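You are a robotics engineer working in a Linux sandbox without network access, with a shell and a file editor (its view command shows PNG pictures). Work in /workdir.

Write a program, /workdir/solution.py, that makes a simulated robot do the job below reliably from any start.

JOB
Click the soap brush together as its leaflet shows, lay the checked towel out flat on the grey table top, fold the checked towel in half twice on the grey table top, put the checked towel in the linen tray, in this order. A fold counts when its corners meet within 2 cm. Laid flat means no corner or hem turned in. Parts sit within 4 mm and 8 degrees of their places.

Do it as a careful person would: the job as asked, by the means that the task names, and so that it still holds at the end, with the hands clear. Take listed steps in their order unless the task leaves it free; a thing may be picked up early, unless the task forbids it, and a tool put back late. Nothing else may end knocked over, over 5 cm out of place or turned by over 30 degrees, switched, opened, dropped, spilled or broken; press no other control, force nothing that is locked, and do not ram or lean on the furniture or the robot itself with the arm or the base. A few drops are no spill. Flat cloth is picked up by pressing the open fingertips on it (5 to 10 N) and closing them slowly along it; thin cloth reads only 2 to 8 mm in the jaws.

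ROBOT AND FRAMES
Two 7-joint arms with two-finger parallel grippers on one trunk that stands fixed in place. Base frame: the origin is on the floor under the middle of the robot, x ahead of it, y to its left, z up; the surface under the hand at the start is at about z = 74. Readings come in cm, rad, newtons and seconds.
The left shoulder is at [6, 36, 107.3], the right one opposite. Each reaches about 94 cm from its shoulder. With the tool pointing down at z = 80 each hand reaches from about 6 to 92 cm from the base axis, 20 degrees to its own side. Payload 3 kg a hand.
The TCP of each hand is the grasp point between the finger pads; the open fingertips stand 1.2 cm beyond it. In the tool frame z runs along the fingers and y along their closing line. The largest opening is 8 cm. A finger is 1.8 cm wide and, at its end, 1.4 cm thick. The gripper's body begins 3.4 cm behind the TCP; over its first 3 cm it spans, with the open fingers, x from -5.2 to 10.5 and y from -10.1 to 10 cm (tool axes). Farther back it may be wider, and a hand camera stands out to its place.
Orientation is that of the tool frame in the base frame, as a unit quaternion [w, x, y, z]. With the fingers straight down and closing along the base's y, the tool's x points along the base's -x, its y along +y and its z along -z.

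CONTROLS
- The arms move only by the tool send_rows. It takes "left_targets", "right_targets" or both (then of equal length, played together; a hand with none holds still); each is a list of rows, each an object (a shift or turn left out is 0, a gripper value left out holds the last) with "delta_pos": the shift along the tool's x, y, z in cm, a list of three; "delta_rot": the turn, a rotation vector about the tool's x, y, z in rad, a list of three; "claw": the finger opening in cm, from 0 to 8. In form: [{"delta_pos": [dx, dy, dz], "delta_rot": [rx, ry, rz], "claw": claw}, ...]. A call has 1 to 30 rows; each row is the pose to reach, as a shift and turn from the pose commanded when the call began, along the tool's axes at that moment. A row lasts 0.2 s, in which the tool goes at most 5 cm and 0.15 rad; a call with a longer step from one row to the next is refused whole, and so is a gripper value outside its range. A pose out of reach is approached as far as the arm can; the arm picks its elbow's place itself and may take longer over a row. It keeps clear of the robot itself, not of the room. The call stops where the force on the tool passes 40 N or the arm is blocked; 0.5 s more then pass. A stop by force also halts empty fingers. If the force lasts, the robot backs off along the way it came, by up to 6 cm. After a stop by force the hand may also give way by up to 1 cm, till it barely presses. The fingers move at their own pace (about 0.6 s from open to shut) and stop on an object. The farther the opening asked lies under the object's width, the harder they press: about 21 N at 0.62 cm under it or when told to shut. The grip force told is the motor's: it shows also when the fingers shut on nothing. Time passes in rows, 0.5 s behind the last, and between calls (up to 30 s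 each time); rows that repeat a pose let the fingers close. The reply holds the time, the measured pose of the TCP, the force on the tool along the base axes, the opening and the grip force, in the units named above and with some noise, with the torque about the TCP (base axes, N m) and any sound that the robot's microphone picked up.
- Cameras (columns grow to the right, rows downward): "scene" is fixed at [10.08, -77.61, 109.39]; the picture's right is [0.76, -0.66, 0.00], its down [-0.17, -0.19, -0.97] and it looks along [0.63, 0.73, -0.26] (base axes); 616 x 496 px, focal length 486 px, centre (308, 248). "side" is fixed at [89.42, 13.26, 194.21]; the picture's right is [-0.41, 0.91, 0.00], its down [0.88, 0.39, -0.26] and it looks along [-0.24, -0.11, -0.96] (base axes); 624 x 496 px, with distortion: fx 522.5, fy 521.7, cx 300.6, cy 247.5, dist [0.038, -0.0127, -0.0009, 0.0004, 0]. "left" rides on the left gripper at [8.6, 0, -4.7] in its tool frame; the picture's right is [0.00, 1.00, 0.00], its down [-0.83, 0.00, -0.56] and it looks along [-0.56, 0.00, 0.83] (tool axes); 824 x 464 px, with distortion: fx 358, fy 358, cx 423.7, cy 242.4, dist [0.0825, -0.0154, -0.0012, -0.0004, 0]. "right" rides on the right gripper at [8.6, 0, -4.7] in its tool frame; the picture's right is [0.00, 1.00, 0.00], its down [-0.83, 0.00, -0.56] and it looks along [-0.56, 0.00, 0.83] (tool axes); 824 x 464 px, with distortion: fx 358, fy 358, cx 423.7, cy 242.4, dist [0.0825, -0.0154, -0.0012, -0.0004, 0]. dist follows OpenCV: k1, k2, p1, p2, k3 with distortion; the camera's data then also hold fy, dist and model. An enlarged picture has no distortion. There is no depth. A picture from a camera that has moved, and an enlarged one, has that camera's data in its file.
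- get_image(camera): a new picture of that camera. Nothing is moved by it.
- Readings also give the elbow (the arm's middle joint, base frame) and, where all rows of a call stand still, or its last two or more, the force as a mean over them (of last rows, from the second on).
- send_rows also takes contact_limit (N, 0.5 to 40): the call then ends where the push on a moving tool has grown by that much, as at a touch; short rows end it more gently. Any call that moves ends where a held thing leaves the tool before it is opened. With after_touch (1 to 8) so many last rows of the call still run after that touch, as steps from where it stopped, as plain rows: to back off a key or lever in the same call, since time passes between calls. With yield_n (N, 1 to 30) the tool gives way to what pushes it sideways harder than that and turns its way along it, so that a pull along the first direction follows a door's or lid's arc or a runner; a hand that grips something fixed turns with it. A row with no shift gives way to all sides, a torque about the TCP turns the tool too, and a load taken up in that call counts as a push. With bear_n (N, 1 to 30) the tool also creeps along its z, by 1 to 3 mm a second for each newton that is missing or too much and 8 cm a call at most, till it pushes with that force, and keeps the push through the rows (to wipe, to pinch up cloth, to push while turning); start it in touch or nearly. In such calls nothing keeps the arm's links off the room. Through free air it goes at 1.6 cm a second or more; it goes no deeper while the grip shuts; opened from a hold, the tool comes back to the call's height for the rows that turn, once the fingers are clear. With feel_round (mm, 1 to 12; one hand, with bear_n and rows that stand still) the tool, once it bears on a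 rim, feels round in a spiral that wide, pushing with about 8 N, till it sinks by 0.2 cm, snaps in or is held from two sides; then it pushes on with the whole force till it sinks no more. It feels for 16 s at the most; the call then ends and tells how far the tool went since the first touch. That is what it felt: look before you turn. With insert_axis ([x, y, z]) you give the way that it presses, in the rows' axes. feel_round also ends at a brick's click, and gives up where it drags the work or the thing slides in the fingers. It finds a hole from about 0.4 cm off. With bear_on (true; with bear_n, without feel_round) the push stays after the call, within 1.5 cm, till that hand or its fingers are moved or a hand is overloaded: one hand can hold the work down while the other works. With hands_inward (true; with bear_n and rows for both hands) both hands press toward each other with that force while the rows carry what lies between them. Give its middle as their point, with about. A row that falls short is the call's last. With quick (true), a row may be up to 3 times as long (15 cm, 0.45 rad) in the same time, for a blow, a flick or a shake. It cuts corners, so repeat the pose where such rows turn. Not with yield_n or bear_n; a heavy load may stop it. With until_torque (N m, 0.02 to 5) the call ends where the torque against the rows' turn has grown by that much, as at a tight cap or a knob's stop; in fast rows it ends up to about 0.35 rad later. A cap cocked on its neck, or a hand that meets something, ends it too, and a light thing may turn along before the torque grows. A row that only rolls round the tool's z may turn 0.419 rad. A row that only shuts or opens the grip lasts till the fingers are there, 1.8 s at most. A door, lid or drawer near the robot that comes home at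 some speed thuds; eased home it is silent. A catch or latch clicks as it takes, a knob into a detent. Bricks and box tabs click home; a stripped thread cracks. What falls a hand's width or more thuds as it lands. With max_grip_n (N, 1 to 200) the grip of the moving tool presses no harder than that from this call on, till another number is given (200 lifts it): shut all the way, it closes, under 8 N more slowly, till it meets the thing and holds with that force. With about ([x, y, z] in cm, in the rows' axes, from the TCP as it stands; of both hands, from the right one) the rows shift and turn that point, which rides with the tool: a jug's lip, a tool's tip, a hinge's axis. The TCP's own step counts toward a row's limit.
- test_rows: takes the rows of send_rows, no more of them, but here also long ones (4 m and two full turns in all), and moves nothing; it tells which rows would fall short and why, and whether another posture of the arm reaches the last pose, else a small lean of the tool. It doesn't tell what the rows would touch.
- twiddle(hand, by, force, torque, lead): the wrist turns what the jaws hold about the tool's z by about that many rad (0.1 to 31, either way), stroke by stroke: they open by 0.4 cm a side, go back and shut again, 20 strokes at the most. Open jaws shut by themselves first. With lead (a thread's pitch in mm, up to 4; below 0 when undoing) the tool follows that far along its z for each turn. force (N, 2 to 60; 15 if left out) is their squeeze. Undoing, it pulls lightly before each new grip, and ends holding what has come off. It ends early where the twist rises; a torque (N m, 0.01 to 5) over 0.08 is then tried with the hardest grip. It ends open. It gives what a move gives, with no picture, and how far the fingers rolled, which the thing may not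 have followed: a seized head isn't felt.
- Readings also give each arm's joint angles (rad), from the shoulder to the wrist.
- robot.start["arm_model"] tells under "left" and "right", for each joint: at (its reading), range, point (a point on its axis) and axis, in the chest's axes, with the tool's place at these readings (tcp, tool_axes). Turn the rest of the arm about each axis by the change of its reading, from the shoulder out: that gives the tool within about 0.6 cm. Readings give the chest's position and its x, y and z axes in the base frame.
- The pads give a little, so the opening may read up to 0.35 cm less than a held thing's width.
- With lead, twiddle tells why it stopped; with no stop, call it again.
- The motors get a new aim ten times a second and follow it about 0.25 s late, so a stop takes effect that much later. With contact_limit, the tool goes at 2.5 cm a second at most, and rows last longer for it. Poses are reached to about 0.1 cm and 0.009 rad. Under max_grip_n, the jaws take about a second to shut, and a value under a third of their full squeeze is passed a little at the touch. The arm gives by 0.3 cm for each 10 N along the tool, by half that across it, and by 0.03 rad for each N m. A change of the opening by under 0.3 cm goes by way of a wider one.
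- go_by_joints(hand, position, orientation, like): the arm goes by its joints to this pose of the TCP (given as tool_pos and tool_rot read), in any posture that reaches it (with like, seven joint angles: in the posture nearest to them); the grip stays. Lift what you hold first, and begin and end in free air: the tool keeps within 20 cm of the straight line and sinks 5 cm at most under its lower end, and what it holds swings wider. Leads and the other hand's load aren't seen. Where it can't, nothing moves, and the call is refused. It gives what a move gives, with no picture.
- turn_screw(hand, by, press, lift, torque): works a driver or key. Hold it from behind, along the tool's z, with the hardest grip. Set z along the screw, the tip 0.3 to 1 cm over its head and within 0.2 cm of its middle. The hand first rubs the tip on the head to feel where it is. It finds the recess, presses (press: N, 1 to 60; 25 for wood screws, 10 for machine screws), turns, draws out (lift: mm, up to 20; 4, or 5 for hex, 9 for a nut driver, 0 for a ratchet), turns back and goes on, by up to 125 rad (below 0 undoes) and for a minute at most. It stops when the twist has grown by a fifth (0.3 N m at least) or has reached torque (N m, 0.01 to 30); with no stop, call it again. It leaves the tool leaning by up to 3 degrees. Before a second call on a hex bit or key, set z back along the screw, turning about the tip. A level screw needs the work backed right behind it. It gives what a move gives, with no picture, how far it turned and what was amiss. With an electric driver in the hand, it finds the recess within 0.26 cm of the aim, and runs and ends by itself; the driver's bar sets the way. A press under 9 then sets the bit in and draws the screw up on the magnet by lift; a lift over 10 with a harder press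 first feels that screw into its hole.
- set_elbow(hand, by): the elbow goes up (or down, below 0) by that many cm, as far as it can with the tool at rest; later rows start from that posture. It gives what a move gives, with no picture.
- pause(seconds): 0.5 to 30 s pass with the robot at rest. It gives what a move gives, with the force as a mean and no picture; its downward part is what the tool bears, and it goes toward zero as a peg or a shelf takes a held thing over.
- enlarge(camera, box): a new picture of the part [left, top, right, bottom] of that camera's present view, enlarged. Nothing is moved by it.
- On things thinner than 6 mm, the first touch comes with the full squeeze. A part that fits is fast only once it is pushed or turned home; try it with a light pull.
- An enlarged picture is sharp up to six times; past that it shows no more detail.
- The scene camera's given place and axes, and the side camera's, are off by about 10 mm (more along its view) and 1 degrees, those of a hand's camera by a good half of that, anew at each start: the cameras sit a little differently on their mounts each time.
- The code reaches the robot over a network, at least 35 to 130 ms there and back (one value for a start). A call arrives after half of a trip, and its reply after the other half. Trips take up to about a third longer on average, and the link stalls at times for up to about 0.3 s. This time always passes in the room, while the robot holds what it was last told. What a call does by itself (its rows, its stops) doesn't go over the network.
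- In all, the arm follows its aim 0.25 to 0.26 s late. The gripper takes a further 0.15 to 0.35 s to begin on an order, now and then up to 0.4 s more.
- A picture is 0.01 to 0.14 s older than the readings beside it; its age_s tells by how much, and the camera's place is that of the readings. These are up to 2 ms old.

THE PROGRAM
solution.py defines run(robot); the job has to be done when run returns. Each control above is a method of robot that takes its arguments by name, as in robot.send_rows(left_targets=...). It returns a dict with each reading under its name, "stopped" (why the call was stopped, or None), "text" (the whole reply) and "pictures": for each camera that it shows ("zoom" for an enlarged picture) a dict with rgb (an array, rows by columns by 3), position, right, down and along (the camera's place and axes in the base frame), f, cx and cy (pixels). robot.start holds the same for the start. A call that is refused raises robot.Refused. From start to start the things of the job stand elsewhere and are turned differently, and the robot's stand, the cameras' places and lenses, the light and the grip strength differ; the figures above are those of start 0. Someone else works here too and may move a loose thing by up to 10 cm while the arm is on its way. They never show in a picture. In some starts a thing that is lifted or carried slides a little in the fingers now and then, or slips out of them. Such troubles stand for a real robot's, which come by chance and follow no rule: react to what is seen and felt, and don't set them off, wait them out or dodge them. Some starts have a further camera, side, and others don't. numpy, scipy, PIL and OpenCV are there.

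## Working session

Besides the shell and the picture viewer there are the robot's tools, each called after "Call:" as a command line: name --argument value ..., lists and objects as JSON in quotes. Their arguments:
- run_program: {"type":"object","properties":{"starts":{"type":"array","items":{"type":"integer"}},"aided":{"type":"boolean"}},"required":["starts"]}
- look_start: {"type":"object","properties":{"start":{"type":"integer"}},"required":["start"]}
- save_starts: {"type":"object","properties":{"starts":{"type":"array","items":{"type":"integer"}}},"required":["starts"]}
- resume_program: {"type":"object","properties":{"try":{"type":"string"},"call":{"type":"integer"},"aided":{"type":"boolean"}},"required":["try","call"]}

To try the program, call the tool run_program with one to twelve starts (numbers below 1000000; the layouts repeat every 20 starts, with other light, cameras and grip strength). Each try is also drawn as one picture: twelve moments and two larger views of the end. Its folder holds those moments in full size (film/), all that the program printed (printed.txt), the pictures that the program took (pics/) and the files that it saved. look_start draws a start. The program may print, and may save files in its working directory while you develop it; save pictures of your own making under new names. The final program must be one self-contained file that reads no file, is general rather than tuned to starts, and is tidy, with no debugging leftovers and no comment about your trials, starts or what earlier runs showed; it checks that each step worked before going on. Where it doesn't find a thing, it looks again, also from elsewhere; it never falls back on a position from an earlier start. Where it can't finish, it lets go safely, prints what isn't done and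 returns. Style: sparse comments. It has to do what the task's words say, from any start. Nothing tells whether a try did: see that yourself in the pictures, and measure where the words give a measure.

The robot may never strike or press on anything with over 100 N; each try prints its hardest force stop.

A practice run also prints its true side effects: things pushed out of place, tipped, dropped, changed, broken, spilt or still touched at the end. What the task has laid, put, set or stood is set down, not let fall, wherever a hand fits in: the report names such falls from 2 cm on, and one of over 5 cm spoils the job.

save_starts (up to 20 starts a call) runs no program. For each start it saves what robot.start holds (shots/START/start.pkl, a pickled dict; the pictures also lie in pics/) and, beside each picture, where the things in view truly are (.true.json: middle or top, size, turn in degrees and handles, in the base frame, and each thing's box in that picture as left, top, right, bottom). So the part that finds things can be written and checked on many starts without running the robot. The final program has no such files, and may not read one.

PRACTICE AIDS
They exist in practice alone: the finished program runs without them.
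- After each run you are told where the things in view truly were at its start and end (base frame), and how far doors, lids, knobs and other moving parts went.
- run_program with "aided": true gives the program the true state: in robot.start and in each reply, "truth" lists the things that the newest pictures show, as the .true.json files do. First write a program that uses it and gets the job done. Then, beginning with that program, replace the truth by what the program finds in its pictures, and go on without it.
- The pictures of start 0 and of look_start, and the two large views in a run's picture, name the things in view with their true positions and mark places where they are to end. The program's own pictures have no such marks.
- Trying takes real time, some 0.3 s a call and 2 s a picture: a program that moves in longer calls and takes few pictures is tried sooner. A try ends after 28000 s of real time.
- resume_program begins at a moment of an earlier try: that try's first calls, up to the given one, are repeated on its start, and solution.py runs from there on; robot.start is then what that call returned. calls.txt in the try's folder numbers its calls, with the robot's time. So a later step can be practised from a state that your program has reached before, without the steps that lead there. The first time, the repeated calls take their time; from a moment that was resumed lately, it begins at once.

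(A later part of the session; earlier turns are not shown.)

Call:
run_program --starts '[60,61,62,63,65,66,69,70,72,73,74,79]' --aided true

```text
start 60: the program ran to its end; ended at 887 s after 427 calls; force stops 2, the hardest at 40 N; side effects: none; picture: runs/084_start60/film.png
truly, at the start (base frame, cm): brush dish middle [67.5, 29.7, 75.0], turned 58.0 degrees; bristle head middle [55.7, 48.4, 76.1], turned 150.0 degrees; brush seal middle [65.6, 45.6, 74.9], turned -81.0 degrees; soap chamber middle [46.5, 46.3, 76.2], turned 35.0 degrees; push top middle [47.4, 16.8, 74.9], turned 119.0 degrees; checked towel middle [63.9, 3.9, 75.8], its own corners [[53.0, 9.6, 74.1], [64.1, 10.3, 74.2], [66.4, 9.8, 74.1], [68.1, -10.3, 74.1]], 23% lying open; grey table top top [72.7, 5.2, 74.0], turned -90.0 degrees; linen tray top [72.1, -29.3, 74.6], turned -92.0 degrees; ring rest middle [65.6, 45.6, 74.3], turned -81.0 degrees; linen tray middle [72.1, -29.3, 75.4], turned -92.0 degrees
truly, at the end (base frame, cm): brush dish middle [57.1, 47.9, 75.0], turned 54.0 degrees; bristle head middle [56.9, 47.8, 76.9], turned 140.0 degrees; brush seal middle [56.8, 47.9, 77.9], turned -90.0 degrees; soap chamber middle [56.9, 47.8, 80.4], turned 26.0 degrees; push top middle [56.9, 47.8, 82.9], turned 110.0 degrees; checked towel middle [59.4, 9.5, 74.2], its own corners [[43.8, -14.7, 74.4], [77.0, -12.6, 74.1], [75.9, 27.4, 76.3], [44.0, 28.2, 74.3]], 90% lying open; grey table top top [72.7, 5.2, 74.0], turned -90.0 degrees; linen tray top [72.1, -29.3, 74.6], turned -92.0 degrees; soap brush leaflet middle [89.8, 25.8, 87.3], turned -86.0 degrees; linen tray middle [72.1, -29.3, 75.4], turned -92.0 degrees; ring rest middle [65.6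, 45.7, 74.3], turned -81.0 degrees; dish drainer leaflet middle [88.4, 27.2, 54.3], turned -90.0 degrees

start 61: the program ran to its end; ended at 1063 s after 507 calls; force stops 0; side effects: check towel is still touched; picture: runs/084_start61/film.png
truly, at the start (base frame, cm): brush dish middle [69.2, 8.1, 75.0], turned 172.0 degrees; bristle head middle [53.7, 17.1, 76.1], turned 58.0 degrees; brush seal middle [66.5, 25.2, 74.9], turned -61.0 degrees; soap chamber middle [55.8, 32.3, 76.2], turned 100.0 degrees; push top middle [77.5, 17.3, 74.9], turned -159.0 degrees; checked towel middle [64.2, -15.6, 75.9], its own corners [[57.5, -6.3, 74.1], [67.0, -11.5, 74.1], [70.7, -12.6, 74.1], [56.0, -28.0, 74.1]], 22% lying open; grey table top top [77.8, -9.8, 74.0], turned -90.0 degrees; linen tray top [71.9, -42.3, 74.6], turned -99.0 degrees; ring rest middle [66.5, 25.2, 74.3], turned -61.0 degrees; linen tray middle [71.9, -42.3, 75.4], turned -99.0 degrees
truly, at the end (base frame, cm): brush dish middle [65.1, 33.5, 75.0], turned 164.0 degrees; bristle head middle [65.2, 33.3, 76.9], turned 64.0 degrees; brush seal middle [65.2, 33.4, 77.9], turned -48.0 degrees; soap chamber middle [65.2, 33.3, 80.4], turned 101.0 degrees; push top middle [65.2, 33.3, 82.9], turned -170.0 degrees; checked towel middle [64.3, -3.4, 74.1], its own corners [[81.4, -27.0, 74.4], [48.2, -27.0, 74.3], [47.4, 20.2, 74.6], [79.0, 19.0, 74.1]], 100% lying open; grey table top top [77.8, -9.8, 74.0], turned -90.0 degrees; linen tray top [71.9, -42.3, 74.6], turned -99.0 degrees; ring rest middle [66.6, 25.1, 74.3], turned -61.0 degrees; linen tray middle [71.9, -42.3, 75.4], turned -99.0 degrees; soap brush leaflet middle [93.1, 1.2, 87.3], turned -93.0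 degrees

start 62: the program ran to its end; ended at 501 s after 270 calls; force stops 0; side effects: none; picture: runs/084_start62/film.png
truly, at the start (base frame, cm): brush dish middle [65.2, 19.0, 75.0], turned -92.0 degrees; bristle head middle [49.6, 15.4, 76.1], turned -178.0 degrees; brush seal middle [81.3, 17.8, 74.9], turned -103.0 degrees; soap chamber middle [58.8, 31.2, 76.2], turned 134.0 degrees; push top middle [61.4, 8.7, 74.9], turned -126.0 degrees; checked towel middle [67.7, -12.1, 75.8], its own corners [[58.0, -3.6, 74.1], [68.7, -5.6, 74.1], [69.9, -6.7, 74.2], [68.6, -23.1, 74.1]], 24% lying open; grey table top top [77.8, -9.8, 74.0], turned -90.0 degrees; linen tray top [72.2, -39.8, 74.6], turned -83.0 degrees; linen tray middle [72.2, -39.8, 75.4], turned -83.0 degrees; ring rest middle [81.3, 17.8, 74.3], turned -103.0 degrees
truly, at the end (base frame, cm): brush dish middle [64.9, 33.4, 75.0], turned -90.0 degrees; bristle head middle [65.0, 33.5, 76.9], turned -178.0 degrees; brush seal middle [64.9, 33.6, 77.9], turned -103.0 degrees; soap chamber middle [65.0, 33.5, 80.4], turned 146.0 degrees; push top middle [65.0, 33.5, 82.9], turned 153.0 degrees; checked towel middle [73.9, -39.7, 75.0], its own corners [[63.5, -48.7, 76.0], [63.4, -48.6, 74.9], [63.5, -49.0, 74.8], [63.1, -48.1, 74.7]], 25% lying open; grey table top top [77.8, -9.8, 74.0], turned -90.0 degrees; linen tray top [72.2, -39.8, 74.6], turned -83.0 degrees; linen tray middle [72.2, -39.8, 75.4], turned -83.0 degrees

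start 63: the program ran to its end; ended at 754 s after 374 calls; force stops 1, the hardest at 40 N; side effects: none; picture: runs/084_start63/film.png
truly, at the start (base frame, cm): brush dish middle [68.2, 29.2, 75.0], turned 172.0 degrees; bristle head middle [59.7, 41.7, 76.1], turned -32.0 degrees; brush seal middle [71.5, 46.1, 74.9], turned -111.0 degrees; soap chamber middle [47.5, 40.1, 76.2], turned -72.0 degrees; push top middle [52.9, 49.6, 74.9], turned -116.0 degrees; checked towel middle [66.0, 1.4, 76.1], its own corners [[64.8, 13.4, 74.1], [71.3, 5.0, 74.1], [73.6, 4.1, 74.1], [61.0, -8.5, 74.1]], 20% lying open; grey table top top [72.7, 5.2, 74.0], turned -90.0 degrees; linen tray top [66.1, -27.4, 74.6], turned -89.0 degrees; linen tray middle [66.1, -27.4, 75.4], turned -89.0 degrees; ring rest middle [71.5, 46.1, 74.3], turned -111.0 degrees; soap brush leaflet middle [92.1, 22.7, 87.3], turned -87.0 degrees
truly, at the end (base frame, cm): brush dish middle [60.9, 48.3, 75.0], turned 178.0 degrees; bristle head middle [60.8, 48.4, 76.9], turned -32.0 degrees; brush seal middle [60.9, 48.4, 77.9], turned -107.0 degrees; soap chamber middle [60.8, 48.4, 80.4], turned -72.0 degrees; push top middle [60.8, 48.4, 82.9], turned -116.0 degrees; checked towel middle [54.8, 10.8, 74.2], its own corners [[47.3, 34.7, 74.5], [48.0, 32.8, 75.6], [47.7, -13.3, 74.3], [47.9, -12.7, 74.1]], 50% lying open; grey table top top [72.7, 5.2, 74.0], turned -90.0 degrees; linen tray top [66.1, -27.4, 74.6], turned -89.0 degrees; ring rest middle [71.5, 46.2, 74.3], turned -111.0 degrees; linen tray middle [66.1, -27.4, 75.4], turned -89.0 degrees; soap brush leaflet middle [92.1, 22.7, 87.3], turned -87.0 degrees; dish drainer leaflet middle [88.4, 27.2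, 54.3], turned -90.0 degrees

start 65: the program ran to its end; ended at 403 s after 224 calls; force stops 0; side effects: none; picture: runs/084_start65/film.png
truly, at the start (base frame, cm): brush dish middle [61.5, 17.7, 75.0], turned 159.0 degrees; bristle head middle [50.2, 21.5, 76.1], turned 52.0 degrees; brush seal middle [67.0, 28.6, 74.9], turned -81.0 degrees; soap chamber middle [55.0, 32.7, 76.2], turned 15.0 degrees; push top middle [47.0, 30.4, 74.9], turned 92.0 degrees; checked towel middle [62.7, -11.6, 75.9], its own corners [[57.5, -0.4, 74.1], [66.8, -5.5, 74.1], [69.7, -9.0, 75.5], [54.5, -26.4, 74.1]], 26% lying open; grey table top top [67.8, -9.8, 74.0], turned -90.0 degrees; linen tray top [59.5, -42.8, 74.6], turned -85.0 degrees; ring rest middle [67.0, 28.6, 74.3], turned -81.0 degrees; linen tray middle [59.5, -42.8, 75.4], turned -85.0 degrees; soap brush leaflet middle [85.5, 11.1, 87.3], turned -86.0 degrees
truly, at the end (base frame, cm): brush dish middle [55.7, 33.1, 75.0], turned 153.0 degrees; bristle head middle [55.7, 33.0, 76.9], turned 52.0 degrees; brush seal middle [55.7, 33.0, 77.9], turned -104.0 degrees; soap chamber middle [55.7, 33.0, 80.4], turned 14.0 degrees; push top middle [55.7, 33.0, 82.9], turned 92.0 degrees; checked towel middle [61.7, -42.7, 75.0], its own corners [[51.5, -51.7, 75.0], [51.6, -51.3, 75.9], [50.8, -51.7, 74.7], [51.3, -51.5, 74.9]], 25% lying open; grey table top top [67.8, -9.8, 74.0], turned -90.0 degrees; linen tray top [59.5, -42.8, 74.6], turned -85.0 degrees; linen tray middle [59.5, -42.8, 75.4], turned -85.0 degrees; ring rest middle [67.0, 28.5, 74.3], turned -80.0 degrees
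truly, parts that move: door lever turns from 0 (shut) to 40 (open) degrees: -0 at the start, -0 to -0 on the way, -0 at the end

start 66: the program ran to its end; ended at 952 s after 466 calls; force stops 1, the hardest at 40 N; side effects: check towel is still touched; picture: runs/084_start66/film.png
truly, at the start (base frame, cm): brush dish middle [84.9, 29.7, 75.0], turned -11.0 degrees; bristle head middle [71.8, 30.4, 76.1], turned 73.0 degrees; brush seal middle [79.2, 40.6, 74.9], turned -115.0 degrees; soap chamber middle [58.2, 37.7, 76.2], turned -156.0 degrees; push top middle [58.7, 20.5, 74.9], turned 173.0 degrees; checked towel middle [70.1, -0.9, 75.8], its own corners [[67.8, 10.9, 74.1], [75.4, 3.2, 74.2], [78.1, 2.9, 74.1], [57.5, -7.1, 74.1]], 23% lying open; grey table top top [82.7, 0.2, 74.0], turned -90.0 degrees; linen tray top [83.0, -31.9, 74.6], turned -93.0 degrees; linen tray middle [83.0, -31.9, 75.4], turned -93.0 degrees; ring rest middle [79.2, 40.6, 74.3], turned -115.0 degrees
truly, at the end (base frame, cm): brush dish middle [69.2, 43.1, 75.0], turned -10.0 degrees; bristle head middle [69.3, 43.1, 76.9], turned 83.0 degrees; brush seal middle [69.3, 43.1, 77.9], turned -65.0 degrees; soap chamber middle [69.3, 43.1, 80.4], turned -157.0 degrees; push top middle [69.3, 43.1, 82.9], turned 171.0 degrees; checked towel middle [76.0, 7.7, 74.4], its own corners [[52.9, 23.0, 74.1], [80.5, 27.2, 74.1], [77.5, -7.8, 74.2], [82.1, 0.9, 74.4]], 68% lying open; grey table top top [82.7, 0.2, 74.0], turned -90.0 degrees; linen tray top [83.0, -31.9, 74.6], turned -93.0 degrees; ring rest middle [79.2, 40.6, 74.3], turned -115.0 degrees; soap brush leaflet middle [102.5, 24.2, 87.3], turned -89.0 degrees; linen tray middle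 [83.0, -31.9, 75.4], turned -93.0 degrees; dish drainer leaflet middle [98.4, 22.2, 54.3], turned -90.0 degrees

start 69: the program ran to its end; ended at 1400 s after 641 calls; force stops 1, the hardest at 40 N; side effects: check towel is still touched; picture: runs/084_start69/film.png
truly, at the start (base frame, cm): brush dish middle [69.4, 16.4, 75.0], turned -177.0 degrees; bristle head middle [49.8, 16.4, 76.1], turned -153.0 degrees; brush seal middle [69.3, 36.2, 74.9], turned -78.0 degrees; soap chamber middle [52.7, 44.7, 76.2], turned 112.0 degrees; push top middle [70.3, 44.0, 74.9], turned 4.0 degrees; checked towel middle [61.4, -4.0, 75.8], its own corners [[50.8, 1.9, 74.1], [61.3, 1.6, 74.1], [64.9, 2.2, 74.1], [58.9, -11.8, 76.1]], 23% lying open; grey table top top [72.7, 0.2, 74.0], turned -90.0 degrees; linen tray top [71.9, -31.1, 74.6], turned -83.0 degrees; ring rest middle [69.3, 36.2, 74.3], turned -78.0 degrees; linen tray middle [71.9, -31.1, 75.4], turned -83.0 degrees; soap brush leaflet middle [88.7, 21.3, 87.3], turned -94.0 degrees
truly, at the end (base frame, cm): brush dish middle [60.4, 43.3, 75.0], turned 179.0 degrees; bristle head middle [60.5, 43.2, 76.9], turned -153.0 degrees; brush seal middle [60.4, 43.2, 77.9], turned -76.0 degrees; soap chamber middle [60.5, 43.2, 80.4], turned 112.0 degrees; push top middle [60.5, 43.2, 82.9], turned 4.0 degrees; checked towel middle [61.5, 3.5, 74.1], its own corners [[75.9, 28.9, 74.1], [45.1, 22.6, 76.9], [47.2, -21.6, 74.7], [79.0, -17.6, 74.7]], 98% lying open; grey table top top [72.7, 0.2, 74.0], turned -90.0 degrees; linen tray top [71.9, -31.1, 74.6], turned -83.0 degrees; ring rest middle [69.3, 36.1, 74.3], turned -78.0 degrees; linen tray middle [71.9, -31.1, 75.4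], turned -83.0 degrees; soap brush leaflet middle [88.7, 21.3, 87.3], turned -94.0 degrees; dish drainer leaflet middle [88.4, 22.2, 54.3], turned -90.0 degrees

start 70: the program ran to its end; ended at 1004 s after 499 calls; force stops 1, the hardest at 40 N; side effects: none; picture: runs/084_start70/film.png
truly, at the start (base frame, cm): brush dish middle [52.5, 22.1, 75.0], turned -77.0 degrees; bristle head middle [60.2, 7.0, 76.1], turned -24.0 degrees; brush seal middle [62.1, 33.2, 74.9], turned -78.0 degrees; soap chamber middle [38.2, 12.2, 76.2], turned 28.0 degrees; push top middle [34.7, 24.3, 74.9], turned 58.0 degrees; checked towel middle [55.9, -7.8, 76.0], its own corners [[52.2, 2.9, 74.1], [59.6, -4.5, 74.2], [62.4, -5.7, 74.1], [44.7, -15.4, 74.5]], 21% lying open; grey table top top [62.7, -9.8, 74.0], turned -90.0 degrees; linen tray top [53.2, -42.1, 74.6], turned -87.0 degrees; ring rest middle [62.1, 33.2, 74.3], turned -78.0 degrees; soap brush leaflet middle [79.9, 11.9, 87.3], turned -88.0 degrees; linen tray middle [53.2, -42.1, 75.4], turned -87.0 degrees
truly, at the end (base frame, cm): brush dish middle [50.9, 33.3, 75.0], turned -80.0 degrees; bristle head middle [50.8, 33.2, 76.9], turned -65.0 degrees; brush seal middle [50.8, 33.2, 77.9], turned -77.0 degrees; soap chamber middle [50.8, 33.2, 80.4], turned 33.0 degrees; push top middle [50.8, 33.2, 82.9], turned 59.0 degrees; checked towel middle [45.0, -3.6, 74.2], its own corners [[38.0, -27.9, 74.1], [38.0, -26.7, 75.3], [36.9, 20.1, 74.2], [36.9, 19.6, 74.1]], 50% lying open; grey table top top [62.7, -9.8, 74.0], turned -90.0 degrees; linen tray top [53.2, -42.1, 74.6], turned -87.0 degrees; linen tray middle [53.2, -42.1, 75.4], turned -87.0 degrees; ring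 rest middle [62.2, 33.2, 74.3], turned -78.0 degrees; soap brush leaflet middle [79.9, 11.9, 87.3], turned -88.0 degrees; water filter leaflet middle [78.4, -31.8, 54.3], turned -90.0 degrees; dish drainer leaflet middle [78.4, 12.2, 54.3], turned -90.0 degrees
truly, parts that move: door lever turns from 0 (shut) to 40 (open) degrees: -0 at the start, -0 to -0 on the way, -0 at the end

start 72: the program ran to its end; ended at 1189 s after 540 calls; force stops 1, the hardest at 40 N; side effects: check towel is still touched; picture: runs/084_start72/film.png
truly, at the start (base frame, cm): brush dish middle [61.7, 17.0, 75.0], turned -73.0 degrees; bristle head middle [41.1, 31.3, 76.1], turned 17.0 degrees; brush seal middle [61.0, 30.9, 74.9], turned -119.0 degrees; soap chamber middle [49.0, 22.4, 76.2], turned 15.0 degrees; push top middle [38.1, 16.8, 74.9], turned -37.0 degrees; checked towel middle [52.1, -12.5, 76.0], its own corners [[48.8, -0.5, 74.1], [56.5, -8.1, 74.1], [57.7, -10.4, 74.1], [43.0, -16.4, 76.5]], 22% lying open; grey table top top [62.7, -9.8, 74.0], turned -90.0 degrees; linen tray top [51.4, -40.1, 74.6], turned -82.0 degrees; ring rest middle [61.0, 30.9, 74.3], turned -119.0 degrees; soap brush leaflet middle [82.7, 6.7, 87.3], turned -90.0 degrees; linen tray middle [51.4, -40.1, 75.4], turned -82.0 degrees
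truly, at the end (base frame, cm): brush dish middle [50.9, 33.4, 75.0], turned -79.0 degrees; bristle head middle [51.0, 33.4, 76.9], turned 16.0 degrees; brush seal middle [51.0, 33.3, 77.9], turned -167.0 degrees; soap chamber middle [51.0, 33.4, 80.4], turned 13.0 degrees; push top middle [51.0, 33.4, 82.9], turned -39.0 degrees; checked towel middle [54.0, -2.6, 74.2], its own corners [[42.3, -28.9, 74.3], [71.7, -23.6, 74.6], [66.9, 23.2, 74.1], [34.9, 17.1, 75.1]], 96% lying open; grey table top top [62.7, -9.8, 74.0], turned -90.0 degrees; linen tray top [51.7, -40.7, 74.6], turned -84.0 degrees; ring rest middle [60.7, 30.9, 74.3], turned -119.0 degrees; soap brush leaflet middle [82.7, 6.7, 87.3], turned -90.0 degrees; linen tray middle [51.7, -40.7, 75.4], turned -84.0 degrees
truly, parts that move: door lever turns from 0 (shut) to 40 (open) degrees: -0 at the start, -0 to -0 on the way, -0 at the end

start 73: the program ran to its end; ended at 1176 s after 553 calls; force stops 1, the hardest at 40 N; side effects: check towel is still touched; picture: runs/084_start73/film.png
truly, at the start (base frame, cm): brush dish middle [72.5, 10.5, 75.0], turned 166.0 degrees; bristle head middle [57.8, 26.5, 76.1], turned 105.0 degrees; brush seal middle [70.1, 29.9, 74.9], turned -86.0 degrees; soap chamber middle [55.2, 14.9, 76.2], turned 111.0 degrees; push top middle [72.6, 22.2, 74.9], turned -84.0 degrees; checked towel middle [66.5, -9.0, 75.9], its own corners [[59.8, 0.8, 74.1], [69.3, -4.4, 74.2], [73.1, -6.2, 74.8], [59.3, -23.0, 74.1]], 24% lying open; grey table top top [72.8, -9.8, 74.0], turned -90.0 degrees; linen tray top [72.3, -42.4, 74.6], turned -93.0 degrees; ring rest middle [70.1, 29.9, 74.3], turned -86.0 degrees; linen tray middle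 [72.3, -42.4, 75.4], turned -93.0 degrees; soap brush leaflet middle [93.4, 10.2, 87.3], turned -90.0 degrees
truly, at the end (base frame, cm): brush dish middle [60.5, 33.5, 75.0], turned 167.0 degrees; bristle head middle [60.5, 33.3, 76.9], turned 109.0 degrees; brush seal middle [60.5, 33.3, 77.9], turned -72.0 degrees; soap chamber middle [60.5, 33.3, 80.4], turned 107.0 degrees; push top middle [60.5, 33.3, 82.9], turned -16.0 degrees; checked towel middle [60.6, -4.1, 74.4], its own corners [[46.8, -17.6, 74.1], [77.1, -24.5, 76.6], [75.1, 17.3, 74.1], [44.3, 17.9, 75.3]], 83% lying open; grey table top top [72.8, -9.8, 74.0], turned -90.0 degrees; linen tray top [72.3, -42.4, 74.6], turned -93.0 degrees; ring rest middle [70.1, 29.8, 74.3], turned -86.0 degrees; linen tray middle [72.3, -42.4, 75.4], turned -93.0 degrees; soap brush leaflet middle [93.4, 10.2, 87.3], turned -90.0 degrees; dish drainer leaflet middle [88.4, 12.2, 54.3], turned -90.0 degrees

start 74: the program ran to its end; ended at 920 s after 435 calls; force stops 1, the hardest at 40 N; side effects: check towel is still touched; picture: runs/084_start74/film.png
truly, at the start (base frame, cm): brush dish middle [61.7, 20.5, 75.0], turned -95.0 degrees; bristle head middle [71.4, 17.2, 76.1], turned -105.0 degrees; brush seal middle [74.2, 35.4, 74.9], turned -91.0 degrees; soap chamber middle [51.3, 5.6, 76.2], turned 163.0 degrees; push top middle [47.4, 13.2, 74.9], turned -37.0 degrees; checked towel middle [65.8, -6.9, 76.0], its own corners [[58.6, 2.8, 74.1], [68.3, -2.5, 74.1], [71.8, -4.0, 74.7], [56.8, -15.8, 74.2]], 21% lying open; grey table top top [67.8, -9.8, 74.0], turned -90.0 degrees; linen tray top [63.1, -42.5, 74.6], turned -80.0 degrees; linen tray middle [63.1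, -42.5, 75.4], turned -80.0 degrees; ring rest middle [74.2, 35.4, 74.3], turned -91.0 degrees; soap brush leaflet middle [88.4, 10.2, 87.3], turned -90.0 degrees
truly, at the end (base frame, cm): brush dish middle [55.6, 33.5, 75.0], turned -93.0 degrees; bristle head middle [55.6, 33.5, 76.9], turned -104.0 degrees; brush seal middle [55.6, 33.5, 77.9], turned -89.0 degrees; soap chamber middle [55.6, 33.5, 80.4], turned 164.0 degrees; push top middle [55.6, 33.5, 82.9], turned -35.0 degrees; checked towel middle [57.1, -3.9, 74.4], its own corners [[71.5, 18.4, 78.1], [42.9, 18.3, 75.2], [41.8, -27.7, 74.6], [68.2, -25.8, 75.5]], 87% lying open; grey table top top [67.8, -9.8, 74.0], turned -90.0 degrees; linen tray top [63.1, -42.6, 74.6], turned -80.0 degrees; ring rest middle [74.2, 35.4, 74.3], turned -91.0 degrees; linen tray middle [63.1, -42.6, 75.4], turned -80.0 degrees; soap brush leaflet middle [88.4, 10.2, 87.3], turned -90.0 degrees
truly, parts that move: door lever turns from 0 (shut) to 40 (open) degrees: -0 at the start, -0 to -0 on the way, -0 at the end

start 79: the program ran to its end; ended at 933 s after 475 calls; force stops 0; side effects: check towel is still touched; picture: runs/084_start79/film.png
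truly, at the start (base frame, cm): brush dish middle [82.0, 11.7, 75.0], turned 114.0 degrees; bristle head middle [58.4, 31.6, 76.1], turned -90.0 degrees; brush seal middle [83.3, 28.8, 74.9], turned -125.0 degrees; soap chamber middle [70.7, 13.5, 76.2], turned 113.0 degrees; push top middle [62.0, 24.0, 74.9], turned 41.0 degrees; checked towel middle [72.6, -1.7, 75.9], its own corners [[69.1, 10.2, 74.1], [76.8, 2.4, 74.1], [79.7, -0.7, 74.1], [63.6, -15.9, 74.1]], 24% lying open; grey table top top [82.7, -4.8, 74.0], turned -90.0 degrees; linen tray top [73.9, -39.5, 74.6], turned -94.0 degrees; ring rest middle [83.3, 28.8, 74.3], turned -125.0 degrees; linen tray middle [73.9, -39.5, 75.4], turned -94.0 degrees
truly, at the end (base frame, cm): brush dish middle [70.4, 38.1, 75.0], turned 109.0 degrees; bristle head middle [70.3, 38.2, 76.9], turned -91.0 degrees; brush seal middle [70.3, 38.2, 77.9], turned -124.0 degrees; soap chamber middle [70.3, 38.2, 80.4], turned 170.0 degrees; push top middle [70.3, 38.2, 82.9], turned 41.0 degrees; checked towel middle [72.5, -0.6, 74.4], its own corners [[57.3, -24.0, 74.1], [83.9, -22.4, 76.2], [81.7, 19.4, 76.8], [58.6, 20.8, 76.2]], 81% lying open; grey table top top [82.7, -4.8, 74.0], turned -90.0 degrees; linen tray top [73.9, -39.5, 74.6], turned -94.0 degrees; ring rest middle [83.3, 28.9, 74.3], turned -124.0 degrees; soap brush leaflet middle [102.6, 12.9, 87.3], turned -92.0 degrees; linen tray middle [73.9, -39.5, 75.4], turned -94.0 degrees
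```

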